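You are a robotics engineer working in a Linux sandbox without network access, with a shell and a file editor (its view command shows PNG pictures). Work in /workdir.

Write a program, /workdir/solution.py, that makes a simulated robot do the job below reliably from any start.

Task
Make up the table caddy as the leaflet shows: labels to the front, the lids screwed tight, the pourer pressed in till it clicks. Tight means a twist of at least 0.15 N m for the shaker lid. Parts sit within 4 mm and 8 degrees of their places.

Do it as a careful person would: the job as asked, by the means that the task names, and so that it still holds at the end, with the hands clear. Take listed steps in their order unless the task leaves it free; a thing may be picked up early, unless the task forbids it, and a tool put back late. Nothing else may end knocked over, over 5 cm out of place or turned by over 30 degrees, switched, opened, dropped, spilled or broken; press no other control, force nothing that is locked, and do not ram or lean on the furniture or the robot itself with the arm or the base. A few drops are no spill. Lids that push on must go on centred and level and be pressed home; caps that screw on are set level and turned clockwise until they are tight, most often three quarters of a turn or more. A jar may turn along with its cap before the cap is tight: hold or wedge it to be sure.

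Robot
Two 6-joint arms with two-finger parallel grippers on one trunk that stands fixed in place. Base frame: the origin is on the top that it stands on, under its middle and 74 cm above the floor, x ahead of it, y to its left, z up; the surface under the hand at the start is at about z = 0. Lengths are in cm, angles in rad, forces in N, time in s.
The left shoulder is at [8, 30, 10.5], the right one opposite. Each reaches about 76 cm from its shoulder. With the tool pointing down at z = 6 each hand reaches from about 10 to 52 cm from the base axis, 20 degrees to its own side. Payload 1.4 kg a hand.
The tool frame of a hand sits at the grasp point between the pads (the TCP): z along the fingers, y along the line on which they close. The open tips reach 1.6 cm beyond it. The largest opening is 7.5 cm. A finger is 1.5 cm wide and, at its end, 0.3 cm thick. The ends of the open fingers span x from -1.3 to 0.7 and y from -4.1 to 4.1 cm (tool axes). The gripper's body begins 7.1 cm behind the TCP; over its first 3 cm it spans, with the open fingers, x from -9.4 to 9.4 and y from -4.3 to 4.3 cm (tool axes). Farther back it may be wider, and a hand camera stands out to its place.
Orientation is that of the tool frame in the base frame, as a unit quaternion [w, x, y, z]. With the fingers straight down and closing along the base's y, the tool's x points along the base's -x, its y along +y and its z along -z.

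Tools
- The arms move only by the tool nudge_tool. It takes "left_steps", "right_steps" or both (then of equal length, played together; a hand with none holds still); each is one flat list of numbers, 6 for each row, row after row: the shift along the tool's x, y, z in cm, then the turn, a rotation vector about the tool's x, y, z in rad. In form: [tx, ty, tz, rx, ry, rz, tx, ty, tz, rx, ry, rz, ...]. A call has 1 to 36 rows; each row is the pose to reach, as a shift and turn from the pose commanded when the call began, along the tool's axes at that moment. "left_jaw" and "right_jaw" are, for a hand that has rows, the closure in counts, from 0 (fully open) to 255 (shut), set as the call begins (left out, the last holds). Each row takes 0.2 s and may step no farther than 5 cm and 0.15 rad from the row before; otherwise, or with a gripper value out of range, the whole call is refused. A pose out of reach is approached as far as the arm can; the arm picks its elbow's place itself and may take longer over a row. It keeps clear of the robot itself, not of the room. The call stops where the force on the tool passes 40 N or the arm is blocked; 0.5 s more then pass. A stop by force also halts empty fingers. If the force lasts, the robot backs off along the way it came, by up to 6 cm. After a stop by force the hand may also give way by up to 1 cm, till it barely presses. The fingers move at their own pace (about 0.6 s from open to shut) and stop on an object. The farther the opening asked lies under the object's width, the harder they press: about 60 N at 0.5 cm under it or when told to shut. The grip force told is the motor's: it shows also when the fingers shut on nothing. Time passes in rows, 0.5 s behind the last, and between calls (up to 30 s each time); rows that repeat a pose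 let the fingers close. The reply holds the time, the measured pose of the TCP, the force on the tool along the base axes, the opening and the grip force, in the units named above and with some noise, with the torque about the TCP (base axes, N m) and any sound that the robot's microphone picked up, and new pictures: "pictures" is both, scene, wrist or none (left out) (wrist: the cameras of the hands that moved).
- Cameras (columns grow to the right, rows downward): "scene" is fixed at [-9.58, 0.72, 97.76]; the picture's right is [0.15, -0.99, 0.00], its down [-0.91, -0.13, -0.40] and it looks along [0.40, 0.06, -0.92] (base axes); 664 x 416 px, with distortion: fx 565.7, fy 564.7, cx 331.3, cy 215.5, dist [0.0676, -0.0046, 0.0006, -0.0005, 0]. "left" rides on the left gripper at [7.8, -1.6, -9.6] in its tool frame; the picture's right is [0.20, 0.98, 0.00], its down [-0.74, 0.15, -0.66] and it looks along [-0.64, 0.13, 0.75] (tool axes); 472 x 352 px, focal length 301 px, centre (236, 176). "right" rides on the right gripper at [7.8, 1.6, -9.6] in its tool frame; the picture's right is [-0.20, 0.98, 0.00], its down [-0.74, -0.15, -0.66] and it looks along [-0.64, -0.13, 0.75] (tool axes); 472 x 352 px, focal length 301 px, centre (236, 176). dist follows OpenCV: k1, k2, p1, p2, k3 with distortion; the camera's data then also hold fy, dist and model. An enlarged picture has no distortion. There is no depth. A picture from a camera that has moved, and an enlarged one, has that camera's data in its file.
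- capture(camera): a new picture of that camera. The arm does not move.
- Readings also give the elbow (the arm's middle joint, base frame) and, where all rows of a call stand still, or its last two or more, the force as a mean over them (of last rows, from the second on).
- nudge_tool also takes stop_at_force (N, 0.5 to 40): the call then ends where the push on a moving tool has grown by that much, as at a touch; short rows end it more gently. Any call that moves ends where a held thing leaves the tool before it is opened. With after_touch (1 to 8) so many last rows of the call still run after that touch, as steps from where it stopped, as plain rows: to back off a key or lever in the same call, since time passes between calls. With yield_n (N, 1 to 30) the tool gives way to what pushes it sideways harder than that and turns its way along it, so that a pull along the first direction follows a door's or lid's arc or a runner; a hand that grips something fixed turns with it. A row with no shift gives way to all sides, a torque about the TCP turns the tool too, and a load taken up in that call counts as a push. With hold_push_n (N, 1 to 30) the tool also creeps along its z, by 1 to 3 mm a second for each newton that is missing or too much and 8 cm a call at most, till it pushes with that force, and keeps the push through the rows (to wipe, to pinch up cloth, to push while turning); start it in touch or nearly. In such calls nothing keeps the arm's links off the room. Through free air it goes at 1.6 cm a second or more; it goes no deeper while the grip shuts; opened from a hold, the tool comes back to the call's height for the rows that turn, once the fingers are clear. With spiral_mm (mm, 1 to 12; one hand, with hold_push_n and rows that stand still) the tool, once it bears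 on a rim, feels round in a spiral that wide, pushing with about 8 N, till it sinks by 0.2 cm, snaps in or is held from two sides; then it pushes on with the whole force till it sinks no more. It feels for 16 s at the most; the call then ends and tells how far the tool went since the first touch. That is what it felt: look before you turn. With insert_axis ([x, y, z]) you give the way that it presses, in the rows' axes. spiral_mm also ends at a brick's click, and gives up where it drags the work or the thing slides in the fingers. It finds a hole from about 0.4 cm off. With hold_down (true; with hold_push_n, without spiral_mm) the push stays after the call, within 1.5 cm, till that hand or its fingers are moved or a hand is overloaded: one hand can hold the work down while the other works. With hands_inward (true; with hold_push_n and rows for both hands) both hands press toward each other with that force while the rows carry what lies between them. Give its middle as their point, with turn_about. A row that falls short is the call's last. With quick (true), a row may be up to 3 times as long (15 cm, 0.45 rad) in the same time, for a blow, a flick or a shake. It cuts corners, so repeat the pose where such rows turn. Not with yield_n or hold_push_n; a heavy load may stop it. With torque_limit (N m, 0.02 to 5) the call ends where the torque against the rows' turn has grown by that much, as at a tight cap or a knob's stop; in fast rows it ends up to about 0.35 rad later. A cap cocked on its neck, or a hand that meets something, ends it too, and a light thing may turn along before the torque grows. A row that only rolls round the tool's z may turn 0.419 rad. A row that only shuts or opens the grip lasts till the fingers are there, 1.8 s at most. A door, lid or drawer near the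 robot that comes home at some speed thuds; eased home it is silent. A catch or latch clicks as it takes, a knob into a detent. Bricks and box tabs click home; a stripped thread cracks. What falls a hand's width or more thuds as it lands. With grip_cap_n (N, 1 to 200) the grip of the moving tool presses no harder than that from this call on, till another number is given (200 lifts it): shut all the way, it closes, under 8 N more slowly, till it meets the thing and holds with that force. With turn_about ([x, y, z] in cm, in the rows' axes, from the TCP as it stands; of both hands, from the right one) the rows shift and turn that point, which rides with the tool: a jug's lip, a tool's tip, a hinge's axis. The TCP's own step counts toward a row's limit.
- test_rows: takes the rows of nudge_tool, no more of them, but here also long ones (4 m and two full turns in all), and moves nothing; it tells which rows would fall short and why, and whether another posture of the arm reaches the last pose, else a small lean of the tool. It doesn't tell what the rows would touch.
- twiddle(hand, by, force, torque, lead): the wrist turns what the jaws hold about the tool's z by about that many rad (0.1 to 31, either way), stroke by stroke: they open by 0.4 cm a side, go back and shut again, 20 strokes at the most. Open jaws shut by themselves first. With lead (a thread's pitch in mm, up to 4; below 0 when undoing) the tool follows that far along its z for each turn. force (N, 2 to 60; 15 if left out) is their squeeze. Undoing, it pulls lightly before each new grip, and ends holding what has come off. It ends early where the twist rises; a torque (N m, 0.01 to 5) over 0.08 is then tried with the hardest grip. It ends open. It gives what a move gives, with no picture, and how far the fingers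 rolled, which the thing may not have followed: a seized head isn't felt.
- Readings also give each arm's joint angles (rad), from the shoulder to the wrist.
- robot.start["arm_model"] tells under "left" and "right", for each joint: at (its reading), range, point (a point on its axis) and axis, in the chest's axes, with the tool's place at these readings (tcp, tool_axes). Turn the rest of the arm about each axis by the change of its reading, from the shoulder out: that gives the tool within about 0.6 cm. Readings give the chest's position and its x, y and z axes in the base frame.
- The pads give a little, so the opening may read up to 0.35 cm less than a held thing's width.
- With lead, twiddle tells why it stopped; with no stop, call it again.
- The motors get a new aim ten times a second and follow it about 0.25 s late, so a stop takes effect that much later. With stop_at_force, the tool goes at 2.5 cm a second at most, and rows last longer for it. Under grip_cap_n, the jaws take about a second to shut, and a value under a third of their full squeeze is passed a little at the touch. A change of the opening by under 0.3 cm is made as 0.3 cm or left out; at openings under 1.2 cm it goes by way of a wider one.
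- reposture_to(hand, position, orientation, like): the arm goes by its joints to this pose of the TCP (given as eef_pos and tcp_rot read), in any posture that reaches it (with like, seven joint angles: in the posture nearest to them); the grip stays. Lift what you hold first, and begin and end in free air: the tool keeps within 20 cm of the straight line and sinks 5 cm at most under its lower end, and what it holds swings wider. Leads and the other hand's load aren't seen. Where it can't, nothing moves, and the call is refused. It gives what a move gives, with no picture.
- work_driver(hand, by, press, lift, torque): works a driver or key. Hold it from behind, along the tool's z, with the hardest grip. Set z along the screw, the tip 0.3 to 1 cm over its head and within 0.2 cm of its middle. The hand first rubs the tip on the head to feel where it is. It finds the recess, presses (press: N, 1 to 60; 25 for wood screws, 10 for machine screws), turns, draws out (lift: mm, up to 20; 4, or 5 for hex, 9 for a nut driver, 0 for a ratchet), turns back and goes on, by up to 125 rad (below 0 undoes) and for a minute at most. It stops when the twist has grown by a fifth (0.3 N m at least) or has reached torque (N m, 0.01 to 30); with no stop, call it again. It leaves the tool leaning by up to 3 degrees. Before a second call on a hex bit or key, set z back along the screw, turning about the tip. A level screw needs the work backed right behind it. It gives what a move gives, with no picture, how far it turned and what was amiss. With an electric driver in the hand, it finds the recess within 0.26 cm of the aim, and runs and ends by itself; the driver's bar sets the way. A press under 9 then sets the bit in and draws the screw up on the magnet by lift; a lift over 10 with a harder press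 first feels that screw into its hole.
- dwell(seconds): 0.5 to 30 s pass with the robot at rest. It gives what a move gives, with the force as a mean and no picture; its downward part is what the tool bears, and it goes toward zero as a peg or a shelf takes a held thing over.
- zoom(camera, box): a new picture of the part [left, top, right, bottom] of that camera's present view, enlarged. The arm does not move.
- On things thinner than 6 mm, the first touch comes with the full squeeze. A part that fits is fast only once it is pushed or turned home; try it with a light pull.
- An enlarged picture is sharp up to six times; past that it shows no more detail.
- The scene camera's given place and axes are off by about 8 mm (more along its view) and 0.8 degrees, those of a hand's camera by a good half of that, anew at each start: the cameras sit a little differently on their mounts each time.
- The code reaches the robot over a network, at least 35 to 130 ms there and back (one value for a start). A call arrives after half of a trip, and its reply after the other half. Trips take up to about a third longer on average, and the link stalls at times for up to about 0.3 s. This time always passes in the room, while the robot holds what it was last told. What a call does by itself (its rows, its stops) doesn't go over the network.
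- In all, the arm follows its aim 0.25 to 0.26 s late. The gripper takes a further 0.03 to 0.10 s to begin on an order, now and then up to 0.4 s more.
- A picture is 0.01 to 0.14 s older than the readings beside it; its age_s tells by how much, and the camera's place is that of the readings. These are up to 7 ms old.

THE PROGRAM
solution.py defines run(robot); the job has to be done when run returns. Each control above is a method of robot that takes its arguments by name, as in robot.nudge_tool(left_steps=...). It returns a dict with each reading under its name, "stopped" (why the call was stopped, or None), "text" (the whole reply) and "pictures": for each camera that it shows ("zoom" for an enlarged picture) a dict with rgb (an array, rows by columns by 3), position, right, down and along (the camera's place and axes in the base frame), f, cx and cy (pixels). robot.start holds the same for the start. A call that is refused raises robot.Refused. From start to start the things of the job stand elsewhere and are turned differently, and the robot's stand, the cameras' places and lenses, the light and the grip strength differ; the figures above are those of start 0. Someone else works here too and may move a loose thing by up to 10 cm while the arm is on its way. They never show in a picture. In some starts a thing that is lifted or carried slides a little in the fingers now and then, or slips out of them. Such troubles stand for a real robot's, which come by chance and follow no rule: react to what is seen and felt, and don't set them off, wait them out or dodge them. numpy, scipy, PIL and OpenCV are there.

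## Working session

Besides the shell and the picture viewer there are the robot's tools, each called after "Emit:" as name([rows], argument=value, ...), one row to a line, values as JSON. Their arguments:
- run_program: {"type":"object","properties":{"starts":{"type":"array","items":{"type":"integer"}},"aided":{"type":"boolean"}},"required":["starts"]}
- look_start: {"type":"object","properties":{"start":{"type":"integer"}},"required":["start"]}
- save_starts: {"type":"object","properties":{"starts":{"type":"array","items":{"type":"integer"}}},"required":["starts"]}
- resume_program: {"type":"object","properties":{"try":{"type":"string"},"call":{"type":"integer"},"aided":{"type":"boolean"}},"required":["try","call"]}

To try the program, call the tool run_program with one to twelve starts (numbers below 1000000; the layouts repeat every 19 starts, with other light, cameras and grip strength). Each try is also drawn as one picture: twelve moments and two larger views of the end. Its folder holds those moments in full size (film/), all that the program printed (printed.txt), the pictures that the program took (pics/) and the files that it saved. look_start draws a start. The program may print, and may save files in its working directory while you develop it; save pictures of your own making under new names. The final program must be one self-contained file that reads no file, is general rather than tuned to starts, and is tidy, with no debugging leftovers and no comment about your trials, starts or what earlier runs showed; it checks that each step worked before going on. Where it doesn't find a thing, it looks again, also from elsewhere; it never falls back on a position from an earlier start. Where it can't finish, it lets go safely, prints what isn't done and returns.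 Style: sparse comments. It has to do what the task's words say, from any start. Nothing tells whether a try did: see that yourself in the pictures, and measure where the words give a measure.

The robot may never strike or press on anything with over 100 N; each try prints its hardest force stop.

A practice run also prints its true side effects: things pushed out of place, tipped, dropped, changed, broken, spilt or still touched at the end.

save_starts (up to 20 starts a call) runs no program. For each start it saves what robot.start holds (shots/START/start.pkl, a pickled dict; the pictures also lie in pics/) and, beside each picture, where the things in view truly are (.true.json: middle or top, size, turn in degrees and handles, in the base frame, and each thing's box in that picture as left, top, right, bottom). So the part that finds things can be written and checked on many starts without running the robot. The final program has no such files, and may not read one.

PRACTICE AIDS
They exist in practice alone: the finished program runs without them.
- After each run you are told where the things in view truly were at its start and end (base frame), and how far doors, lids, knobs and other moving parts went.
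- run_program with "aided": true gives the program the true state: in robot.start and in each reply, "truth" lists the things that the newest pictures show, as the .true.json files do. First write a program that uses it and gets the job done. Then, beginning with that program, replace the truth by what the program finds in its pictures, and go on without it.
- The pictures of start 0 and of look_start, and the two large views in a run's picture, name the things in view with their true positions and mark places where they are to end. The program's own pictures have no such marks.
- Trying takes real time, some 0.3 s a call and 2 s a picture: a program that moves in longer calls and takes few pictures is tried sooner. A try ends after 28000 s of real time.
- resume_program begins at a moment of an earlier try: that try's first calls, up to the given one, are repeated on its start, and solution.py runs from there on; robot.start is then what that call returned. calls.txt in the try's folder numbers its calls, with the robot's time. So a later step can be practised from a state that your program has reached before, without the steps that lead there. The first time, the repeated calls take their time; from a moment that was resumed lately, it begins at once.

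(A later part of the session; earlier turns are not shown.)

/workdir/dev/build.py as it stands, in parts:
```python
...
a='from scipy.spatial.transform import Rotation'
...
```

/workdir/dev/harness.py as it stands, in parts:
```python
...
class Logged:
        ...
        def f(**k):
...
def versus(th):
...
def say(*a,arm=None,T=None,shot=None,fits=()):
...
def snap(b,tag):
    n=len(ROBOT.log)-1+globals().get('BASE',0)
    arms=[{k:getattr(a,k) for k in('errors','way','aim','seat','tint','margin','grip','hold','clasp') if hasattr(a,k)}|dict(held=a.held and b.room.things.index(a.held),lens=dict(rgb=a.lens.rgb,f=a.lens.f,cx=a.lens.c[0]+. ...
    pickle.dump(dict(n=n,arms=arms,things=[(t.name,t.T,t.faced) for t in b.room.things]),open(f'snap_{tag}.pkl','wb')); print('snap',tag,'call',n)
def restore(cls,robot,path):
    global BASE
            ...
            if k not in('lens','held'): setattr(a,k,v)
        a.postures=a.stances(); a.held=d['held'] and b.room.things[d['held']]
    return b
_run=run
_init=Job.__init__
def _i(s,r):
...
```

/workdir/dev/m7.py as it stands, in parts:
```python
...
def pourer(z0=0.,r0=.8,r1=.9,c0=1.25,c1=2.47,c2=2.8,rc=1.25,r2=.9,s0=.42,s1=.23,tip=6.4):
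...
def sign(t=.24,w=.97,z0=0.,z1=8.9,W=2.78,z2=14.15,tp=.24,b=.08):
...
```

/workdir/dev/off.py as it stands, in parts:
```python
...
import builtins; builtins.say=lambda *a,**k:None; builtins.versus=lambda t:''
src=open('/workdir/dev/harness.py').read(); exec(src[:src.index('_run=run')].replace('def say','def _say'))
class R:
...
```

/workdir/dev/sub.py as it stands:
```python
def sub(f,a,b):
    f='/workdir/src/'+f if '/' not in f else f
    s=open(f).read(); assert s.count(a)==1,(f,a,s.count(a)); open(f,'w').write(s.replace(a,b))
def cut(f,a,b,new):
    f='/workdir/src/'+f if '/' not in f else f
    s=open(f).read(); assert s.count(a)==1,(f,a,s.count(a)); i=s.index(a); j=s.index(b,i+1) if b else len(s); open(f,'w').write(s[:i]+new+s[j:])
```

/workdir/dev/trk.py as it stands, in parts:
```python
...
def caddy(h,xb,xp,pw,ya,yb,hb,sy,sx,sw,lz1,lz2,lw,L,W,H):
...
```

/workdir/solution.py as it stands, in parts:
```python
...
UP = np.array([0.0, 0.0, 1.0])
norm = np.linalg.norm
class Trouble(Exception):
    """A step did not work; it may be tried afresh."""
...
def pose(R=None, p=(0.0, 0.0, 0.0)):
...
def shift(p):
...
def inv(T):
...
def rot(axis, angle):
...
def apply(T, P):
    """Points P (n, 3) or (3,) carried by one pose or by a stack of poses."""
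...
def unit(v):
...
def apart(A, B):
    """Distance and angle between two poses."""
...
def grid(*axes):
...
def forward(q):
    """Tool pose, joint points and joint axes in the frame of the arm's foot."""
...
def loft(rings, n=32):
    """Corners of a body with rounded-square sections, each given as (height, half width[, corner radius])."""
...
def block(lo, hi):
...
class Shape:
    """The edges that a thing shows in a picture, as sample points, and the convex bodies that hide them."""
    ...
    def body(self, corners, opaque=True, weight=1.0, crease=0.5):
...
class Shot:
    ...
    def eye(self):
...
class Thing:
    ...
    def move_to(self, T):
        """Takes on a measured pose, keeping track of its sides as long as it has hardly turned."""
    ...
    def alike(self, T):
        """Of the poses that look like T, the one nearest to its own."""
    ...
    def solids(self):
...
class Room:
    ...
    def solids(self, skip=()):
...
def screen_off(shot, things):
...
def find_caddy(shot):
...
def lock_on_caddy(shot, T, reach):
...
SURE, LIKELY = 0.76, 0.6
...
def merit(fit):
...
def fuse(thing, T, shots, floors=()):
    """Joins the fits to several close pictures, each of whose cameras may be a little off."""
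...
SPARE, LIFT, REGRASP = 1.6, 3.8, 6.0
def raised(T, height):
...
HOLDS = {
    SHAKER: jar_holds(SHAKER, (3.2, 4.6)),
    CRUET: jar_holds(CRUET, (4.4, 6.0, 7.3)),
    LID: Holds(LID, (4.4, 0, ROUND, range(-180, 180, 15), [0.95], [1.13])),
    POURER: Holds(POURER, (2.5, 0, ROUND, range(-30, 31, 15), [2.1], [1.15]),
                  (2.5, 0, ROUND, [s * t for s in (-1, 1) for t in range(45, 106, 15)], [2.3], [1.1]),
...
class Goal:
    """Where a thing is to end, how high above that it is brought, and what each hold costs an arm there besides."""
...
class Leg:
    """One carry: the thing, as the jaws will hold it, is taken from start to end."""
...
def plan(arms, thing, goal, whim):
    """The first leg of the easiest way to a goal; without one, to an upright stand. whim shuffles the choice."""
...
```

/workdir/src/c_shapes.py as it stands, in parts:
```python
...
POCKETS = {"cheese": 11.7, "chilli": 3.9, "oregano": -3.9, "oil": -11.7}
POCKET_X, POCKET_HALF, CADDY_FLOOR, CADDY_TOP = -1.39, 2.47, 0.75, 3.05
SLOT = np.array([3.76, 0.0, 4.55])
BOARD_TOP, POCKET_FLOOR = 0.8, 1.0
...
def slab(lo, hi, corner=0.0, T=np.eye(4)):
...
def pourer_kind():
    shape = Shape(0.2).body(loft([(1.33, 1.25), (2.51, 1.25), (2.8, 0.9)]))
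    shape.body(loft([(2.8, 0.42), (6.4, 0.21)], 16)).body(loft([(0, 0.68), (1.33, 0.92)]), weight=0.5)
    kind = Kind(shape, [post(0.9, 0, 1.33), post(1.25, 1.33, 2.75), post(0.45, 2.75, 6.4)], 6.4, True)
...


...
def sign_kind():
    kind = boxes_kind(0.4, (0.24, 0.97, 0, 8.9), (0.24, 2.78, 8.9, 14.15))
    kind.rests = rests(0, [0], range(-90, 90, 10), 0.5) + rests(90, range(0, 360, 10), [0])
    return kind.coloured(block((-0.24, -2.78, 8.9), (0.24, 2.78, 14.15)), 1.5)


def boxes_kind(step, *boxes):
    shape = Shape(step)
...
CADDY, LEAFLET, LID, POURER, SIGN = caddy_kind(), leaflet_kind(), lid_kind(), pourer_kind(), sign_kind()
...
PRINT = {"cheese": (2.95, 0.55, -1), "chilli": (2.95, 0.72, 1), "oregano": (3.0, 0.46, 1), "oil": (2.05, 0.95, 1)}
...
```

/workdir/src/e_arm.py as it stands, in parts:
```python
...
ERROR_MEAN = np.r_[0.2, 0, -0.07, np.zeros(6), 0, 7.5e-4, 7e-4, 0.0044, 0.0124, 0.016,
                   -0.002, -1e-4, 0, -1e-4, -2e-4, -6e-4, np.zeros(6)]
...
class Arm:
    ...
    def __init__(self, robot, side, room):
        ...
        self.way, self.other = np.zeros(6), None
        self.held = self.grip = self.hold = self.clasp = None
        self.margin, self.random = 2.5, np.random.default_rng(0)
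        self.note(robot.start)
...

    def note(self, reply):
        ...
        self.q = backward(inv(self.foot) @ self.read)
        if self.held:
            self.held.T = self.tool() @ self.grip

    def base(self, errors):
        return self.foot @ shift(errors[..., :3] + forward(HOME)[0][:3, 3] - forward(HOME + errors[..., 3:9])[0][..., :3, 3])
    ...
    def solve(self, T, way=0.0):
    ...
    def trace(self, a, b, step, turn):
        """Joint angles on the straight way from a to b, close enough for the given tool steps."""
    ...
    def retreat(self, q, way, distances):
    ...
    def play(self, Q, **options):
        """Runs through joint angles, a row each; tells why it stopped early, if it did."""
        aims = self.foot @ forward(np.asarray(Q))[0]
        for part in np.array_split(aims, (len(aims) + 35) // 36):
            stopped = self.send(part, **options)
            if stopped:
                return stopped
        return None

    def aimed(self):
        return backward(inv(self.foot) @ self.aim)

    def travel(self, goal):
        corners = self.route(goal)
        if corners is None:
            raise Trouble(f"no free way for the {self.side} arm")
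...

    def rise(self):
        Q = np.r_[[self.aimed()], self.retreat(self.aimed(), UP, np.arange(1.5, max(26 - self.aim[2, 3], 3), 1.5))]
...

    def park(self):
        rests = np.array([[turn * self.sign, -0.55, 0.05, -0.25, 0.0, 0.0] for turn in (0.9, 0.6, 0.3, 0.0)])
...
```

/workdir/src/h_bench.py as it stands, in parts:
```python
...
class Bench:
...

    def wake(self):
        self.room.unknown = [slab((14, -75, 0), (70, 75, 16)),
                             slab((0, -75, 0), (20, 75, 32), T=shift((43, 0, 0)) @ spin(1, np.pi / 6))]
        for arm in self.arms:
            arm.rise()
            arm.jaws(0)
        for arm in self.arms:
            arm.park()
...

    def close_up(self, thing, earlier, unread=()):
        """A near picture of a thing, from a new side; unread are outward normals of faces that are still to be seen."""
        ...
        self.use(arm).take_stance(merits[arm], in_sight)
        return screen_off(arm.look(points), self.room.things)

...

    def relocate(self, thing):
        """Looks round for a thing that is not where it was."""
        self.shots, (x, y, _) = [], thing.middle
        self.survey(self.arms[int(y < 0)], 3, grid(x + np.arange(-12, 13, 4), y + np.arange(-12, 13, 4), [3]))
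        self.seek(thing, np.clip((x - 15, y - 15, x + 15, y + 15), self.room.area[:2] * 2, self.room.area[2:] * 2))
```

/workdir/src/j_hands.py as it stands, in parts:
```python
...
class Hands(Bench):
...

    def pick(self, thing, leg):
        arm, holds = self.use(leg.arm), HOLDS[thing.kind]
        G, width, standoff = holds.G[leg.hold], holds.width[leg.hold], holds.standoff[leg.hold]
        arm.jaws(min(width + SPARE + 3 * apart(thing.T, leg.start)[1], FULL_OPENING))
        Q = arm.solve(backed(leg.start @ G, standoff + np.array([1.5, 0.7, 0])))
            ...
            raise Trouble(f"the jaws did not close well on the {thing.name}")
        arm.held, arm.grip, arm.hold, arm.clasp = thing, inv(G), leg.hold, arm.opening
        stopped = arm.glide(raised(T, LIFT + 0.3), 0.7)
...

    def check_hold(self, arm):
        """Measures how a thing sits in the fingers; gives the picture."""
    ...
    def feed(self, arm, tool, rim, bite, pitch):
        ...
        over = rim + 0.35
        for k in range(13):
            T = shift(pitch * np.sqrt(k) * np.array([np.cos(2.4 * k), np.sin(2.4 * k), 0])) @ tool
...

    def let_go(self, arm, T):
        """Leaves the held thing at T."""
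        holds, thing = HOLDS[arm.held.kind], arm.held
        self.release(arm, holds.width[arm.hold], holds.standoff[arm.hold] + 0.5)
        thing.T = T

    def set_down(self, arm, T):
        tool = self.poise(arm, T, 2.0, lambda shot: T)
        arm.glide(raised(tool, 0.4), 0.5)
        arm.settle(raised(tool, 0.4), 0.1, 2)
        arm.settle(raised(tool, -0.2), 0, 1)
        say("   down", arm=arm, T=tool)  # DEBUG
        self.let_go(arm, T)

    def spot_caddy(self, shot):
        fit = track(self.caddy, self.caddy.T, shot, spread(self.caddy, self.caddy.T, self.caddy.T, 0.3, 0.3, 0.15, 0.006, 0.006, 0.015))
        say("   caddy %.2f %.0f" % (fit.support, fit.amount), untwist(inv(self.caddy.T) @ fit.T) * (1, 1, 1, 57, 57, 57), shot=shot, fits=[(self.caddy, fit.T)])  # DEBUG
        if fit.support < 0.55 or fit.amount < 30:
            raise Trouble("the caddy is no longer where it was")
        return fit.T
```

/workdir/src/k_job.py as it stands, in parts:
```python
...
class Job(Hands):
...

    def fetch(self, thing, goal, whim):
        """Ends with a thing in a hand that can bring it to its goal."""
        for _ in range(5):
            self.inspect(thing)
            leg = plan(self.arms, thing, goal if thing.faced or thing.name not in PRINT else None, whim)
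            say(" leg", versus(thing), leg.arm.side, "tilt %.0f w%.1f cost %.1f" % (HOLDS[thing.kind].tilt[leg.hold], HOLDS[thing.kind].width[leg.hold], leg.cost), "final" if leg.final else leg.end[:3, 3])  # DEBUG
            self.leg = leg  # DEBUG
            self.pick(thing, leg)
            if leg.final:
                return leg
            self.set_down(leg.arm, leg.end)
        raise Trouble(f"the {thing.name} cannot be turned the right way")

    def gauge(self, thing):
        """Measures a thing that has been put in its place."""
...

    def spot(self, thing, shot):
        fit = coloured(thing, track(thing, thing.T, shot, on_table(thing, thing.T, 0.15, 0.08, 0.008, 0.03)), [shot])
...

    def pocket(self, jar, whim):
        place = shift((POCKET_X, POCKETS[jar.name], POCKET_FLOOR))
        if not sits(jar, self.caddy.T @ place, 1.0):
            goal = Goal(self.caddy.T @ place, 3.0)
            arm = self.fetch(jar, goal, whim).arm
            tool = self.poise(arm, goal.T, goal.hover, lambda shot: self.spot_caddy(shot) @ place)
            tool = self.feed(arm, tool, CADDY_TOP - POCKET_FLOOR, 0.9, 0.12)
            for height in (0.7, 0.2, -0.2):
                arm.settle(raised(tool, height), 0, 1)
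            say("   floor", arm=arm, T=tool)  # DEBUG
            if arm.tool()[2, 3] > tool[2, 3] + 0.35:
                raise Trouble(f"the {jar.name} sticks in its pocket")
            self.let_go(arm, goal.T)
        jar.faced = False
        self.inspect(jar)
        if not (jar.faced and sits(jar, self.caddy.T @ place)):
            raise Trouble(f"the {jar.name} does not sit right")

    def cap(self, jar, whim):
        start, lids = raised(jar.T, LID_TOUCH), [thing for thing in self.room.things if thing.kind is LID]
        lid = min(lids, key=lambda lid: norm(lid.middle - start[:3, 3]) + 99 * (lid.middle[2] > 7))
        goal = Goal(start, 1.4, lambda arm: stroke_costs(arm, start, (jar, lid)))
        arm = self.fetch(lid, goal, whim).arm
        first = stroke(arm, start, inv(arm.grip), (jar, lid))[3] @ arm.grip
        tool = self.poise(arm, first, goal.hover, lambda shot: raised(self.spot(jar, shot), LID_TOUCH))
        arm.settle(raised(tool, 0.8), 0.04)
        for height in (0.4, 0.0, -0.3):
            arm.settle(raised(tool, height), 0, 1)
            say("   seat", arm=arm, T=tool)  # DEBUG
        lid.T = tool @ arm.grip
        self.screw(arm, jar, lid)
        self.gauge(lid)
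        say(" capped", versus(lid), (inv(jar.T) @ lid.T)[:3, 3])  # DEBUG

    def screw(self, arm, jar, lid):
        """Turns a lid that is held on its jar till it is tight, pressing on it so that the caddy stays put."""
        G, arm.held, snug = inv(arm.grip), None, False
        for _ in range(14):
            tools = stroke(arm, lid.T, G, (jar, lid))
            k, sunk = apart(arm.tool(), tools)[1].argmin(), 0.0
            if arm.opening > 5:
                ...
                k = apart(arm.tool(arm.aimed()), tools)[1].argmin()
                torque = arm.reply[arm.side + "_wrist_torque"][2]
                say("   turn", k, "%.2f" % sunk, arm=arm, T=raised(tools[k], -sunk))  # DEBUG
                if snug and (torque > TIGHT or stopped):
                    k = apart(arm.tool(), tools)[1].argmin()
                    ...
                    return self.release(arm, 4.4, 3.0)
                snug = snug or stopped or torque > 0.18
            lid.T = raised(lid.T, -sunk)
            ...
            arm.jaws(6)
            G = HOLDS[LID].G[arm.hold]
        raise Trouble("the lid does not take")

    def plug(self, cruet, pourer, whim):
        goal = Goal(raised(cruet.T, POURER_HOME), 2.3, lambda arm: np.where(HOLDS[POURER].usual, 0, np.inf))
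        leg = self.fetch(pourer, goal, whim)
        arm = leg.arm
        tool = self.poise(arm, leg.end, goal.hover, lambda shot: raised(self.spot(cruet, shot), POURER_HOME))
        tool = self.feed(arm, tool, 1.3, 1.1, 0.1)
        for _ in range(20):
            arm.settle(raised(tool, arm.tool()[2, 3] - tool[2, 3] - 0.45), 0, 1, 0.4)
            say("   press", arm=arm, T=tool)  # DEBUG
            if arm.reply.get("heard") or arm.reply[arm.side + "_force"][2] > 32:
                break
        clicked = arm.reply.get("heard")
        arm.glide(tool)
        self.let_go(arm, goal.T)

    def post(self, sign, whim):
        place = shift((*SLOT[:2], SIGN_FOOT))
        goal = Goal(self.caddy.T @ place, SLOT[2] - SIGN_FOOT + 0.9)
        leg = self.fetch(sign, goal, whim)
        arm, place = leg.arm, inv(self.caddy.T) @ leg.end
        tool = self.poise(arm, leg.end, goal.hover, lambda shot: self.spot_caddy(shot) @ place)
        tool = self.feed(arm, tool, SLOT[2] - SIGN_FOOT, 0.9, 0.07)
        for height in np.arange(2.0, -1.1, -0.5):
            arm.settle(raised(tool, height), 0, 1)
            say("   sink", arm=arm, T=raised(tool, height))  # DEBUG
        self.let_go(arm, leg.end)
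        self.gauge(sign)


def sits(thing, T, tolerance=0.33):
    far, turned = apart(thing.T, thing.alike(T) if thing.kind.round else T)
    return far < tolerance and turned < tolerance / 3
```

```bash
cd /workdir && cat > /tmp/e1.py <<'EOF'
import sys; sys.path.insert(0,'/workdir/dev')
from sub import *
sub('c_shapes.py','''    shape = Shape(0.2).body(loft([(1.33, 1.25), (2.51, 1.25), (2.8, 0.9)]))
    shape.body(loft([(2.8, 0.42), (6.4, 0.21)], 16)).body(loft([(0, 0.68), (1.33, 0.92)]), weight=0.5)''',
'''    shape = Shape(0.2).body(loft([(1.32, 1.25), (2.49, 1.25), (2.78, 0.9)]))
    shape.body(loft([(2.78, 0.42), (6.35, 0.19)], 16)).body(loft([(0, 0.65), (1.32, 0.75)]), weight=0.5)''')
sub('c_shapes.py','''    kind = boxes_kind(0.4, (0.24, 0.97, 0, 8.9), (0.24, 2.78, 8.9, 14.15))
''','''    kind = boxes_kind(0.4, (0.24, 0.97, 0, 8.9), (0.24, 2.78, 8.9, 14.15))
    kind.shape = Shape(0.4)
    for half, z0, z1 in ((0.97, 0, 9.17), (2.76, 8.87, 14.05)):
        bevelled = [block((-0.24, -half, z0) + cut, (0.24, half, z1) - cut) for cut in 0.08 * (1 - np.eye(3))]
        kind.shape.body(np.concatenate(bevelled), crease=np.pi)
''')
sub('e_arm.py','''        self.held = self.grip = self.hold = self.clasp = None
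''','''        self.held = self.grip = self.leg = self.clasp = None
        self.sounds = []
''')
sub('e_arm.py','''        if self.held:
            self.held.T = self.tool() @ self.grip

''','''        self.force, self.torque = reply[self.side + "_force"], reply[self.side + "_wrist_torque"]
        self.sounds.append(str(reply.get("heard")))
        if self.held and not self.emptied():
            self.held.T = self.tool() @ self.grip

''')
sub('e_arm.py','''        aims = self.foot @ forward(np.asarray(Q))[0]
''','''        if not np.isfinite(Q).all():
            raise Trouble(f"out of the {self.side} arm's reach")
        aims = self.foot @ forward(np.asarray(Q))[0]
''')
sub('e_arm.py','''        if stopped:
            raise Trouble(f"the {self.side} arm was stopped on its way: {stopped}")
''','''        if stopped:
            raise Trouble(f"the {self.side} arm was stopped on its way: {stopped}")
        if np.abs(self.q - goal).max() > 0.028:
            say("  lag", self.q - goal)  # DEBUG
            self.aim = self.read
''')
sub('e_arm.py','''    def travel(self, goal):
        corners = self.route(goal)
''','''    def travel(self, goal):
        corners = self.route(goal) if np.isfinite(goal).all() else None
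''')
cut('e_arm.py','    def rise(self):','    def park(self):','''    def rise(self, height=26.0):
        Q = np.r_[[self.aimed()], self.retreat(self.aimed(), UP, np.arange(1.5, height - self.aim[2, 3], 1.5))]
        if len(Q) > 1:
            self.play(np.concatenate([self.trace(a, b, 2.0, 0.1)[1:] for a, b in zip(Q, Q[1:])]))

''')
sub('h_bench.py','''    def wake(self):
        self.room.unknown =''','''    def wake(self):
        self.room.things, self.shots = [], []
        self.room.unknown =''')
sub('h_bench.py','''            arm.rise()
            arm.jaws(0)
''','''            arm.errors, arm.margin = ERROR_MEAN.copy(), 2.5
            arm.rise()
            arm.jaws(0)
''')
cut('h_bench.py','    def relocate(self, thing):',None,'''    def relocate(self, thing):
        """Looks round for a thing that is not where it was, keeping above wherever it may be."""
        self.shots, (x, y, _) = [], thing.middle
        for arm in self.arms:
            arm.rise()
        self.room.unknown = [slab((x - 14, y - 14, 0), (x + 14, y + 14, thing.kind.height + 1))]
        self.survey(self.arms[int(y < 0)], 3, grid(x + np.arange(-12, 13, 4), y + np.arange(-12, 13, 4), [3]))
        self.seek(thing, np.clip((x - 15, y - 15, x + 15, y + 15), self.room.area[:2] * 2, self.room.area[2:] * 2))
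        self.room.unknown = []

    def check_caddy(self):
        """Looks where the caddy stands now; what is in it goes along."""
        points = apply(self.caddy.T, grid((-7, 7), (-19, -6, 6, 19), (3,)))
        arm = self.use(self.arms[int(points[:, 1].mean() < 0)])
        for _ in range(3):
            eyes, seen = arm.sights(points)
            way = unit(eyes - points.mean(0))
            arm.take_stance(3 * seen.mean(1) + way[:, 2] - 0.5 * way[:, 0] + arm.random.random(len(eyes)))
            shot = screen_off(arm.look(), [thing for thing in self.room.things if thing is not self.caddy])
            fit = lock_on_caddy(shot, self.caddy.T, 0.04)
            fit = fit if fit.support > 0.7 else find_caddy(shot)
            say("  caddy at %.2f %.0f" % (fit.support, fit.amount), fit.T[:3, 3] - self.caddy.T[:3, 3], shot=shot, fits=[(self.caddy, fit.T)])  # DEBUG
            if fit.support > 0.62 and fit.amount > 120:
                move = pose(rot(2, np.arctan2(fit.T[1, 0], fit.T[0, 0])), fit.T[:3, 3] * (1, 1, 0)) @ inv(self.caddy.T)
                for thing in [thing for thing in self.room.things if self.in_caddy(thing)]:
                    thing.T = move @ thing.T
                return
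        raise Trouble("the caddy is not to be seen")

    def in_caddy(self, thing):
        return (np.abs(apply(inv(self.caddy.T), thing.middle)[:2]) < CADDY.solids[0].half[:2]).all()
''')

cut('j_hands.py','    def pick(self, thing, leg):','        arm.jaws(min(width','''    def grasp(self, thing, leg):
        arm, holds = self.use(leg.arm), HOLDS[thing.kind]
        G, width, standoff = holds.G[leg.hold], holds.width[leg.hold], holds.standoff[leg.hold]
''')
cut('j_hands.py','        arm.held, arm.grip, arm.hold, arm.clasp','    def check_hold','''        arm.held, arm.grip, arm.leg, arm.clasp = thing, inv(G), leg, arm.opening
        thing.T = leg.start = T @ arm.grip

    def lift(self, arm):
        stopped = arm.glide(raised(arm.leg.start @ inv(arm.grip), LIFT + 0.3), 0.7)
        if stopped:
            raise Trouble(f"the {arm.held.name} could not be lifted: {stopped}")
        self.check_hold(arm)

''')
sub('j_hands.py','for k in range(13):','for k in range(20):')
cut('j_hands.py','    def let_go(self, arm, T):','    def spot_caddy','''    def let_go(self, arm, T):
        """Leaves the held thing at T."""
        holds, thing = HOLDS[arm.held.kind], arm.held
        self.release(arm, holds.width[arm.leg.hold], holds.standoff[arm.leg.hold] + 0.5)
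        thing.T = T

    def lower(self, arm, tool):
        """Lets the held thing down till it stands; gives how high over the tool pose that is."""
        for height in np.arange(arm.tool()[2, 3] - tool[2, 3] - 0.4, -1.2, -0.4):
            arm.settle(raised(tool, height), 0, 1)
            say("   lower", arm=arm, T=raised(tool, height))  # DEBUG
            if arm.tool()[2, 3] > tool[2, 3] + height + 0.3:
                break
        reached = arm.tool()[2, 3] - tool[2, 3]
        arm.glide(raised(tool, reached))
        return reached

    def set_down(self, arm, T):
        tool = self.poise(arm, T, 2.0, lambda shot: T)
        arm.glide(raised(tool, 0.6), 0.5)
        self.lower(arm, tool)
        self.let_go(arm, T)

    def put_back(self, arm):
        """Returns the held thing to where it was taken from, by feel."""
        T = arm.leg.start
        tool = T @ inv(arm.grip)
        if norm(arm.tool()[:2, 3] - tool[:2, 3]) > 1:
            arm.rise(arm.aim[2, 3] + 4)
            arm.travel(arm.solve(raised(tool, LIFT)))
        arm.settle(raised(tool, max(arm.tool()[2, 3] - tool[2, 3], 0.5)), 0.1, 3)
        rim = self.lower(arm, tool)
        if rim > 0.8 and T[2, 2] > 0.99 and arm.held.kind in (SIGN, POURER):
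            self.lower(arm, self.feed(arm, tool, rim, 0.8, 0.1))
        self.let_go(arm, T)

''')

cut('k_job.py','    def fetch(self','    def gauge','''    def fetch(self, thing, goal, whim):
        """Ends with a thing in a hand that can bring it to its goal."""
        for _ in range(5):
            self.inspect(thing)
            leg = plan(self.arms, thing, goal if thing.faced or thing.name not in PRINT else None, whim)
            say(" leg", versus(thing), leg.arm.side, "tilt %.0f w%.1f cost %.1f" % (HOLDS[thing.kind].tilt[leg.hold], HOLDS[thing.kind].width[leg.hold], leg.cost), "final" if leg.final else leg.end[:3, 3])  # DEBUG
            self.grasp(thing, leg)
            self.lift(leg.arm)
            if leg.final:
                return leg.arm
            self.set_down(leg.arm, leg.end)
        raise Trouble(f"the {thing.name} cannot be turned the right way")

''')
cut('k_job.py','    def pocket(self','    def screw','''    def pocket(self, jar, whim):
        place = shift((POCKET_X, POCKETS[jar.name], POCKET_FLOOR))
        if not sits(jar, self.caddy.T @ place):
            goal = Goal(self.caddy.T @ place, 3.0)
            arm = self.fetch(jar, goal, whim)
            tool = self.poise(arm, goal.T, goal.hover, lambda shot: self.spot_caddy(shot) @ place)
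            tool = self.feed(arm, tool, CADDY_TOP - POCKET_FLOOR, 0.9, 0.12)
            if self.lower(arm, tool) > 0.45:
                raise Trouble(f"the {jar.name} sticks in its pocket")
            self.let_go(arm, goal.T)
        jar.faced = False
        self.inspect(jar)
        say(" pocketed", versus(jar))  # DEBUG
        if not (jar.faced and sits(jar, self.caddy.T @ place)):
            raise Trouble(f"the {jar.name} does not sit right")

    def cap(self, jar, whim):
        start, home = raised(jar.T, LID_TOUCH), raised(jar.T, LID_HOME)
        lids = [thing for thing in self.room.things if thing.kind is LID]
        lids = [lid for lid in lids if not self.in_caddy(lid) or norm(lid.T[:2, 3] - home[:2, 3]) < 4] or lids
        lid = min(lids, key=lambda lid: norm(lid.middle - start[:3, 3]))
        goal = Goal(start, 1.4, lambda arm: stroke_costs(arm, start, (jar, lid)))
        if sits(lid, home, 0.5, 0.07):
            leg = plan(self.arms, lid, goal, whim)
            arm, G = leg.arm, HOLDS[LID].G[leg.hold]
            lid.T = leg.start = stroke(arm, lid.T, G, (jar, lid))[3] @ inv(G)
            self.grasp(lid, leg)
        else:
            arm = self.fetch(lid, goal, whim)
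            first = stroke(arm, start, inv(arm.grip), (jar, lid))[3] @ arm.grip
            tool = self.poise(arm, first, goal.hover, lambda shot: raised(self.spot(jar, shot), LID_TOUCH))
            arm.settle(raised(tool, 0.8), 0.04)
            for height in (0.4, 0.0, -0.3):
                arm.settle(raised(tool, height), 0, 1)
                say("   seat", arm=arm, T=tool)  # DEBUG
            if arm.emptied():
                raise Trouble("the lid slipped out of the fingers")
            lid.T = tool @ arm.grip
        self.screw(arm, jar, lid)
        self.gauge(lid, jar)
        say(" capped", versus(lid), versus(jar), (inv(jar.T) @ lid.T)[:3, 3])  # DEBUG
        if not sits(lid, raised(jar.T, LID_HOME), 0.35, 0.07):
            raise Trouble(f"the {jar.name} shaker's lid is not down")

''')
sub('k_job.py','''                torque = arm.reply[arm.side + "_wrist_torque"][2]
''','')
sub('k_job.py','(torque > TIGHT or stopped)','(arm.torque[2] > TIGHT or stopped)')
sub('k_job.py','or torque > 0.18','or arm.torque[2] > 0.18')
sub('k_job.py','HOLDS[LID].G[arm.hold]','HOLDS[LID].G[arm.leg.hold]')
cut('k_job.py','    def gauge(self','    def spot(self','''    def gauge(self, thing, under=None):
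        """Measures a thing that has been put in its place, and in the same pictures the jar under it."""
        shots = []
        for _ in range(4):
            shots.append(self.close_up(thing, shots, also=under))
            fit = fuse(thing, thing.T, shots[-2:])
            say("   gauge %.2f" % merit(fit), shot=shots[-1], fits=[(thing, fit.T)])  # DEBUG
            if len(shots) > 1 and merit(fit) > LIKELY:
                if under:
                    under.move_to(fuse(under, under.T, shots[-2:]).T)
                return thing.move_to(fit.T)
        self.relocate(thing)
        raise Trouble(f"the {thing.name} is not where it was put")

''')
sub('h_bench.py','def close_up(self, thing, earlier, unread=()):','def close_up(self, thing, earlier, unread=(), also=None):')
sub('h_bench.py','''        return screen_off(arm.look(points), self.room.things)''','''        return screen_off(arm.look(np.r_[points, also.corners] if also else points), self.room.things)''')
cut('k_job.py','    def plug(self',None,'''    def plug(self, cruet, pourer, whim):
        goal = Goal(raised(cruet.T, POURER_HOME), 2.3, lambda arm: np.where(HOLDS[POURER].usual, 0, np.inf))
        again = sits(pourer, goal.T)
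        if again:
            leg = plan(self.arms, pourer, goal, whim)
            self.grasp(pourer, leg)
            arm, tool = leg.arm, leg.arm.tool()
            arm.sounds = []
        else:
            arm = self.fetch(pourer, goal, whim)
            tool = self.poise(arm, arm.leg.end, goal.hover, lambda shot: raised(self.spot(cruet, shot), POURER_HOME))
            arm.sounds = []
            tool = self.feed(arm, tool, 1.3, 1.1, 0.1)
        for _ in range(24):
            clicked = any(sound in heard for heard in arm.sounds for sound in ("snap", "click"))
            firm = arm.force[2] > 32
            if clicked or firm:
                break
            arm.settle(raised(tool, arm.tool()[2, 3] - tool[2, 3] - 0.45), 0, 1, 0.4)
            say("   press", arm=arm, T=tool)  # DEBUG
        arm.glide(tool)
        self.let_go(arm, goal.T)
        self.gauge(pourer, cruet)
        say(" plugged", versus(pourer), versus(cruet), (inv(cruet.T) @ pourer.T)[:3, 3])  # DEBUG
        # A pourer that is home already gives no second click.
        if not (sits(pourer, raised(cruet.T, POURER_HOME), 0.4) and (clicked or again and firm)):
            raise Trouble("the pourer has not clicked in")

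    def post(self, sign, whim):
        slot = shift((*SLOT[:2], SIGN_FOOT))
        if not sits(sign, self.caddy.T @ slot):
            goal = Goal(self.caddy.T @ slot, SLOT[2] - SIGN_FOOT + 0.9)
            arm = self.fetch(sign, goal, whim)
            place = inv(self.caddy.T) @ arm.leg.end
            tool = self.poise(arm, arm.leg.end, goal.hover, lambda shot: self.spot_caddy(shot) @ place)
            tool = self.feed(arm, tool, SLOT[2] - SIGN_FOOT, 0.9, 0.08)
            reached = self.lower(arm, tool)
            if reached > 0.45:
                raise Trouble("the sign sticks in its slot")
            arm.settle(raised(tool, reached + 0.03), 0.03, 4)
            say("   stand", arm=arm, T=tool)  # DEBUG
            self.let_go(arm, arm.leg.end)
        self.gauge(sign)
        say(" posted", versus(sign), (inv(self.caddy.T @ slot) @ sign.T)[:3, 3])  # DEBUG
        if not sits(sign, self.caddy.T @ slot):
            raise Trouble("the sign does not sit right")

    # ------------------------------------------------------------ seeing it through

    def recover(self):
        """Frees the hands after a step has gone wrong, and finds again what may have moved."""
        self.room.unknown, dropped = [], []
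        for arm in self.arms:
            if arm.held and arm.emptied():
                dropped.append(arm.held)
                arm.held = None
            elif arm.held:
                self.put_back(arm)
            elif arm.opening > 0.3 and arm.reply[arm.side + "_grip_force"] > 10:
                self.release(arm, arm.opening, 3.0)
            arm.rise()
        for thing in dropped:
            self.relocate(thing)
        if self.caddy:
            self.check_caddy()

    def persist(self, step, *things):
        """Tries a step, each time less bound to the easiest way; tells whether it got done."""
        for attempt in range(6):
            try:
                if attempt and things:
                    self.recover()
                step(*things, attempt) if things else step()
                return True
            except Exception as trouble:
                print("trouble:", trouble)
                say(" ", blame())  # DEBUG
                snap(self, "trouble%d" % len(ROBOT.log))  # DEBUG
        return False

    def make_up(self):
        """Works through the leaflet; gives what is left undone."""
        if not self.persist(self.wake):
            return ["everything"]
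        snap(self, "wake")  # DEBUG
        shakers, cruet = [self.room[name] for name in ("cheese", "chilli", "oregano")], self.room["oil"]
        steps = [(f"{jar.name} shaker in its pocket", self.pocket, jar) for jar in shakers]
        steps += [(f"lid tight on the {jar.name} shaker", self.cap, jar) for jar in shakers]
        steps += [("cruet in its pocket", self.pocket, cruet), ("pourer pressed in", self.plug, cruet, self.room["pourer"]),
                  ("sign in its slot", self.post, self.room["sign"])]
        while steps and self.persist(*steps[0][1:]):
            steps.pop(0)
            snap(self, str(9 - len(steps)))  # DEBUG
        return [step[0] for step in steps]

    def stand_clear(self):
        for arm in self.arms:
            try:
                if arm.held and not arm.emptied():
                    self.put_back(arm)
            except Exception:
                self.lower(arm, raised(arm.tool(), -arm.held.corners[:, 2].min()))
                self.let_go(arm, arm.held.T)
            arm.held = None
            arm.rise()


def sits(thing, T, near=0.6, askew=0.14):
    far, turned = apart(thing.T, T if thing.name in PRINT else thing.alike(T))
    return far < near and turned < askew


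def run(robot):
    job = Job(robot)
    undone = job.make_up()
    job.stand_clear()
    print("not done: " + "; ".join(undone) if undone else "the caddy is made up")
''')
sub('/workdir/dev/harness.py',"'grip','hold','clasp') if hasattr(a,k)}|dict(held=","'grip','clasp') if hasattr(a,k)}|dict(leg=a.leg and (a.leg.hold,a.leg.start,a.leg.end,a.leg.final,a.leg.cost),held=")
sub('/workdir/dev/harness.py',"a.postures=a.stances();","a.leg=d.get('leg') and Leg(a,*d['leg']); a.postures=a.stances();")
sub('/workdir/dev/harness.py',"; print('snap',tag,'call',n)","; LINES.append(f'snap {tag} call {n}')")
sub('/workdir/dev/harness.py',"_run=run\n","def blame(): return ' < '.join('%s:%d'%(f.name,f.lineno) for f in traceback.extract_tb(__import__('sys').exc_info()[2])[::-1][:5])\n_run=run\n")
EOF
python /tmp/e1.py && printf 'LOUD=1\n' > dev/loud1.py && printf 'LOUD=0\n' > dev/loud0.py && python dev/build.py dev/loud1.py dev/harness.py && python -c "import solution" && python -m pyflakes solution.py 2>/dev/null | head; python dev/lay.py 2 8 1 | head -60
```

```text
== 2 L [21.38, 61.81, 11.56] [0.002, -0.002, 1.0, 0.005] R [39.75, -29.66, 12.18] [-0.011, 0.0, 1.0, 0.003] cam [-20.43 -32.93  79.25] 526.8
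   cheese shaker [37.6, 54.3, 4.9] y -8.0 t 0 [0.8, 9.0] 
   chilli shaker [46.7, 45.5, 4.9] y -147.0 t 0 [0.8, 9.0] 
   grey parts board [34.2, -10.0, 1.1] y -88.0 t 0 [0.0, 2.3] 
   oil cruet [43.3, -16.9, 7.1] y 156.0 t 0 [0.8, 13.4] 
   oil pourer [26.9, -14.8, 4.1] y -88.0 t 0 [0.9, 7.3] 
   oregano shaker [42.6, -2.7, 4.9] y -22.0 t 0 [0.8, 9.0] 
   shaker lid [26.1, -5.8, 1.7] y -88.0 t 0 [0.8, 2.7] 
   shaker lid [30.7, 50.2, 1.7] y -90.0 t 0 [0.8, 2.7] 
   shaker lid [31.8, 38.8, 1.7] y -123.0 t 0 [0.8, 2.7] 
   sign rest [33.7, -10.0, 2.6] y -88.0 t 0 [0.8, 4.3] 
   table number sign [33.7, -10.0, 8.4] y -88.0 t 0 [1.3, 15.5] 
   white parts board [36.7, 46.0, 0.4] y -90.0 t 0 [0.0, 0.8] 
== 8 L [39.63, 29.72, 12.07] [-0.008, -0.001, 1.0, 0.0] R [30.45, -29.73, 12.6] [-0.008, 0.002, 1.0, 0.001] cam [-61.03 138.06  55.25] 565.7
   breadbox lid [20.7, -42.0, -20.4] y -90.0 t 0 [-22.5, -18.3] 
   caddy leaflet [57.1, 1.6, 13.3] y -90.0 t 0 [0.0, 26.5] 
   cheese shaker [40.9, 29.7, 4.9] y -36.0 t 0 [0.8, 9.0] 
   chilli shaker [41.6, 41.7, 4.9] y 47.0 t 0 [0.8, 9.0] 
   grey parts board [32.3, -19.4, 1.1] y -90.0 t 0 [0.0, 2.3] 
   oil cruet [41.4, -26.8, 7.1] y 155.0 t 0 [0.8, 13.4] 
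   oil pourer [24.8, -23.9, 4.1] y -90.0 t 0 [0.9, 7.3] 
   oregano shaker [38.7, -12.3, 4.9] y -107.0 t 0 [0.8, 9.0] 
   shaker lid [25.0, -13.8, 1.7] y -77.0 t 0 [0.8, 2.7] 
   shaker lid [30.7, 40.2, 1.7] y -90.0 t 0 [0.8, 2.7] 
   shaker lid [32.3, 32.0, 1.7] y 134.0 t 0 [0.8, 2.7] 
   sign rest [31.8, -19.4, 2.6] y -90.0 t 0 [0.8, 4.3] 
   table caddy [37.7, 8.0, 2.5] y -90.0 t 0 [0.0, 5.0] 
   table number sign [31.8, -19.4, 8.4] y -90.0 t 0 [1.3, 15.5] 
   white parts board [36.7, 36.0, 0.4] y -90.0 t 0 [0.0, 0.8] 
== 1 L [39.72, 29.68, 11.69] [-0.007, 0.0, 1.0, -0.002] R [39.7, -29.8, 12.23] [-0.011, 0.0, 1.0, -0.002] cam [ -9.78 -70.71 117.08] 565.7
   caddy leaflet [63.2, -2.0, 13.3] y -90.0 t 0 [0.0, 26.5] 
   cheese shaker [26.4, 19.4, 4.9] y -176.0 t 0 [0.8, 9.0] 
   chilli shaker [39.9, 33.1, 4.9] y -164.0 t 0 [0.8, 9.0] 
   grey parts board [36.5, -29.8, 1.1] y -90.0 t 0 [0.0, 2.3] 
   oil cruet [57.9, -28.6, 2.3] y -117.0 t 90 [0.0, 4.6] 
   oil pourer [29.0, -34.2, 4.1] y -90.0 t 0 [0.9, 7.3] 
   oregano shaker [46.9, -24.6, 4.9] y -38.0 t 0 [0.8, 9.0] 
   shaker lid [28.5, -25.2, 1.7] y -90.0 t 0 [0.8, 2.7] 
   shaker lid [32.1, 34.2, 1.7] y -148.0 t 0 [0.8, 2.7] 
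   shaker lid [34.1, 22.0, 1.7] y -6.0 t 0 [0.8, 2.7] 
   sign rest [36.0, -29.7, 2.6] y -90.0 t 0 [0.8, 4.3] 
   table caddy [37.7, -2.0, 2.5] y -90.0 t 0 [0.0, 5.0] 
   table number sign [36.0, -29.7, 8.4] y -90.0 t 0 [1.3, 15.5] 
   white parts board [37.3, 27.8, 0.4] y -82.0 t 0 [0.0, 0.8] 
```

Emit:
run_program(starts=[21,20], aided=true)

```text
start 21: the program ran to its end; ended at 1882 s after 951 calls; force stops 0; side effects: none; picture: runs/022_start21/film.png
truly, at the start (base frame, cm): cheese shaker middle [37.6, 54.3, 4.9], turned -8.0 degrees; chilli shaker middle [46.7, 45.5, 4.9], turned -147.0 degrees; oregano shaker middle [42.6, -2.7, 4.9], turned -22.0 degrees; oil cruet middle [43.3, -16.9, 7.1], turned 156.0 degrees; table number sign middle [33.7, -10.0, 8.4], turned -88.0 degrees; shaker lid middle [31.8, 38.8, 1.7], turned -123.0 degrees; shaker lid middle [30.7, 50.2, 1.7], turned -90.0 degrees; shaker lid middle [26.1, -5.8, 1.7], turned -88.0 degrees; oil pourer middle [26.9, -14.8, 4.1], turned -88.0 degrees; napkin middle [36.2, -37.1, 1.6], its own corners [[40.2, -40.3, 0.1], [35.0, -46.2, 1.6], [25.8, -34.1, 0.1], [46.0, -24.5, 0.1]], 34% lying open; sign rest middle [33.7, -10.0, 2.6], turned -88.0 degrees; grey parts board middle [34.2, -10.0, 1.1], turned -88.0 degrees; white parts board middle [36.7, 46.0, 0.4], turned -90.0 degrees
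truly, at the end (base frame, cm): cheese shaker middle [36.2, 29.7, 5.1], turned -91.0 degrees; chilli shaker middle [36.3, 21.8, 5.1], turned -90.0 degrees; oregano shaker middle [36.2, 14.0, 5.1], turned -91.0 degrees; oil cruet middle [36.4, 6.3, 7.3], turned -90.0 degrees; table number sign middle [33.8, -10.2, 8.4], turned -90.0 degrees; shaker lid middle [36.2, 29.7, 8.9], turned -11.0 degrees; shaker lid middle [36.3, 21.8, 8.9], turned 37.0 degrees; shaker lid middle [36.2, 14.0, 8.9], turned 159.0 degrees; oil pourer middle [36.4, 6.3, 15.4], turned -89.0 degrees; sign rest middle [34.2, -10.1, 2.6], turned -90.0 degrees; grey parts board middle [34.2, -10.0, 1.1], turned -88.0 degrees; white parts board middle [36.7, 46.0, 0.4], turned -90.0 degrees; napkin middle [36.2, -37.1, 1.6], its own corners [[40.2, -40.3, 0.1], [35.0, -46.2, 1.6], [25.8, -34.1, 0.1], [46.0, -24.5, 0.1]], 34% lying open; table caddy middle [37.7, 18.0, 2.5], turned -90.0 degrees; caddy leaflet middle [62.5, 10.8, 13.3], turned -92.0 degrees
75  leg cheese d[-0.2   0.06  0.  ] t0/0 y0 faced left tilt -15 w4.6 cost 1.1 final
112  pocketed cheese d[-0.12 -0.02  0.  ] t0/0 y0 faced
116  leg chilli d[-0.19  0.05  0.  ] t0/0 y1 faced left tilt -30 w4.6 cost 2.8 final
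160  pocketed chilli d[0.03 0.02 0.  ] t0/0 y0 faced
165  leg oregano d[-0.02  0.08  0.  ] t0/0 y1 faced left tilt -15 w4.6 cost 3.8 final
210  pocketed oregano d[-0.01  0.03  0.  ] t0/0 y1 faced
214  leg lid d[-0.12 -0.09  0.  ] t0/0 y0 left tilt 0 w4.4 cost 3.4 final
289  capped lid d[-0.11 -0.01 -0.11] t1/0 y0 cheese d[-0.07  0.03  0.03] t0/0 y-0 faced [-0.02 -0.04  6.86]
293  leg lid d[-0.23 -0.07  0.  ] t0/0 y0 left tilt 0 w4.4 cost 3.5 final
354  capped lid d[ 0.04  0.01 -0.14] t0/0 y0 chilli d[0.19 0.15 0.08] t0/0 y0 faced [-0.17 -0.12  6.78]
359  leg lid d[-0.05 -0.06  0.  ] t0/0 y0 left tilt 0 w4.4 cost 3.7 final
431  capped lid d[-0.03  0.03 -0.12] t1/0 y0 oregano d[-0.01  0.07  0.04] t0/0 y1 faced [-0.01 -0.03  6.84]
437  leg oil d[-0.   -0.04  0.  ] t0/0 y0 faced right tilt -15 w4.6 cost 7.3 [24.    6.96  0.  ]
470  leg oil d[-0.05 -0.11  0.  ] t0/0 y0 faced left tilt -15 w4.6 cost 0.7 final
509  pocketed oil d[-0.16 -0.06  0.  ] t0/0 y0 faced
513  leg pourer d[ 0.07 -0.15  0.  ] t0/0 y0 right tilt -30 w2.5 cost 3.6 final
557  plugged pourer d[ 0.17 -0.09 -0.15] t1/0 y0 oil d[ 0.11 -0.05 -0.02] t1/0 y0 faced [-0.04 -0.03 11.07]
561  leg sign d[ 0.17 -0.1  -0.02] t0/0 y0 faced right tilt -75 w5.6 cost 5.8 final
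trouble: the caddy is no longer where it was
659  leg sign d[-0.   -0.16 -0.02] t0/2 y-0 faced left tilt -45 w5.6 cost 6.4 final
trouble: the caddy is no longer where it was
714  leg sign d[-0.29 -0.1  -0.02] t0/4 y0 faced left tilt -45 w5.6 cost 6.3 final
trouble: the caddy is no longer where it was
831  leg sign d[-0.17 -0.07 -0.02] t0/3 y0 faced left tilt -45 w5.6 cost 6.3 final
trouble: the caddy is no longer where it was
884  leg sign d[-0.14 -0.14 -0.02] t0/4 y-0 faced right tilt -75 w5.6 cost 6.7 final
trouble: the caddy is no longer where it was
920  leg sign d[-0.05 -0.16 -0.02] t0/3 y-0 faced right tilt -75 w5.6 cost 6.8 final
trouble: the caddy is no longer where it was
not done: sign in its slot
calls 952 cpu 127

start 20: the program ran to its end; ended at 1480 s after 639 calls; force stops 0; side effects: none; picture: runs/022_start20/film.png
truly, at the start (base frame, cm): cheese shaker middle [26.4, 19.4, 4.9], turned -176.0 degrees; chilli shaker middle [39.9, 33.1, 4.9], turned -164.0 degrees; oregano shaker middle [46.9, -24.6, 4.9], turned -38.0 degrees; oil cruet middle [57.9, -28.6, 2.3], turned -117.0 degrees; table number sign middle [36.0, -29.7, 8.4], turned -90.0 degrees; shaker lid middle [34.1, 22.0, 1.7], turned -6.0 degrees; shaker lid middle [32.1, 34.2, 1.7], turned -148.0 degrees; shaker lid middle [28.5, -25.2, 1.7], turned -90.0 degrees; oil pourer middle [29.0, -34.2, 4.1], turned -90.0 degrees; sign rest middle [36.0, -29.7, 2.6], turned -90.0 degrees; white parts board middle [37.3, 27.8, 0.4], turned -82.0 degrees; grey parts board middle [36.5, -29.8, 1.1], turned -90.0 degrees; napkin middle [36.2, -57.1, 1.6], its own corners [[40.2, -60.3, 0.1], [35.0, -66.2, 1.6], [25.8, -54.1, 0.1], [46.0, -44.5, 0.1]], 34% lying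 open; table caddy middle [37.7, -2.0, 2.5], turned -90.0 degrees; caddy leaflet middle [63.2, -2.0, 13.3], turned -90.0 degrees
truly, at the end (base frame, cm): cheese shaker middle [36.4, 9.8, 5.1], turned -90.0 degrees; chilli shaker middle [36.3, 1.8, 5.1], turned -91.0 degrees; oregano shaker middle [36.2, -6.0, 5.1], turned -91.0 degrees; oil cruet middle [55.7, -28.3, 2.3], turned -148.0 degrees; table number sign middle [35.7, -29.7, 8.4], turned -90.0 degrees; shaker lid middle [36.4, 9.8, 8.9], turned 80.0 degrees; shaker lid middle [36.2, -6.0, 8.9], turned 167.0 degrees; shaker lid middle [36.3, 1.8, 8.9], turned -14.0 degrees; oil pourer middle [28.7, -34.2, 4.1], turned -90.0 degrees; sign rest middle [35.7, -29.7, 2.6], turned -90.0 degrees; grey parts board middle [36.1, -29.7, 1.1], turned -90.0 degrees; caddy leaflet middle [63.2, -2.0, 13.3], turned -90.0 degrees; table caddy middle [37.7, -2.0, 2.5], turned -90.0 degrees; white parts board middle [37.3, 27.8, 0.4], turned -82.0 degrees; napkin middle [36.2, -57.1, 1.6], its own corners [[40.2, -60.3, 0.1], [35.0, -66.2, 1.6], [25.8, -54.1, 0.1], [46.0, -44.5, 0.1]], 34% lying open
73  leg cheese d[-0.03 -0.07  0.  ] t0/0 y0 faced left tilt -15 w4.6 cost 1.1 final
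115  pocketed cheese d[-0.    0.07  0.  ] t0/0 y0 faced
122  leg chilli d[-0.16 -0.08  0.  ] t0/0 y0 faced left tilt -15 w4.6 cost 1.1 final
159  pocketed chilli d[0.07 0.05 0.  ] t0/0 y0 faced
163  leg oregano d[-0.01  0.1   0.  ] t0/0 y0 faced right tilt 0 w4.6 cost 5.5 final
198  pocketed oregano d[ 0.06 -0.07  0.  ] t0/0 y0 faced
202  leg lid d[-0.06 -0.02  0.  ] t0/0 y0 left tilt 0 w4.4 cost 3.4 final
273  capped lid d[ 0.08 -0.02 -0.09] t1/0 y0 cheese d[ 0.05 -0.02  0.03] t1/0 y0 faced [-0.01  0.    6.88]
278  leg lid d[-0.03  0.04  0.  ] t0/0 y0 right tilt -15 w4.4 cost 6.5 final
353  capped lid d[ 0.07 -0.01 -0.12] t1/0 y0 chilli d[-0.01  0.09  0.14] t1/0 y1 faced [ 0.07 -0.04  6.74]
358  leg lid d[-0.1  0.   0. ] t0/0 y0 left tilt -15 w4.4 cost 8.1 final
456  capped lid d[ 0.1   0.11 -0.1 ] t1/0 y0 oregano d[ 0.11  0.01 -0.07] t1/0 y1 faced [-0.06  0.12  6.97]
465  leg oil d[ 0.01  0.12 -0.02] t90/90 y0 faced right tilt -120 w4.6 cost 18.8 [23.42  1.77  2.28]
trouble: no free way for the right arm
490  leg oil d[ 0.01  0.19 -0.02] t90/90 y0 faced right tilt -120 w4.6 cost 19.2 [23.57  1.76  2.28]
trouble: no free way for the right arm
523  leg oil d[ 0.11  0.2  -0.02] t90/90 y0 faced right tilt -120 w4.6 cost 18.8 [23.63  1.69  2.28]
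trouble: no free way for the right arm
549  leg BAD oil d[-3.74 -1.98 -0.02] t90/90 y0 faced right tilt 45 w4.6 cost 12.0 [24.   -6.99  0.  ]
trouble: the oil cannot be made out in the fingers
586  leg oil d[ 0.02  0.06 -0.02] t90/90 y0 faced right tilt -120 w4.6 cost 19.5 [21.68  2.14  2.28]
trouble: no free way for the right arm
617  leg oil d[ 0.15  0.23 -0.02] t90/90 y0 faced right tilt -120 w4.6 cost 19.7 [21.76  2.16  2.28]
trouble: no free way for the right arm
not done: cruet in its pocket; pourer pressed in; sign in its slot
calls 640 cpu 243
```

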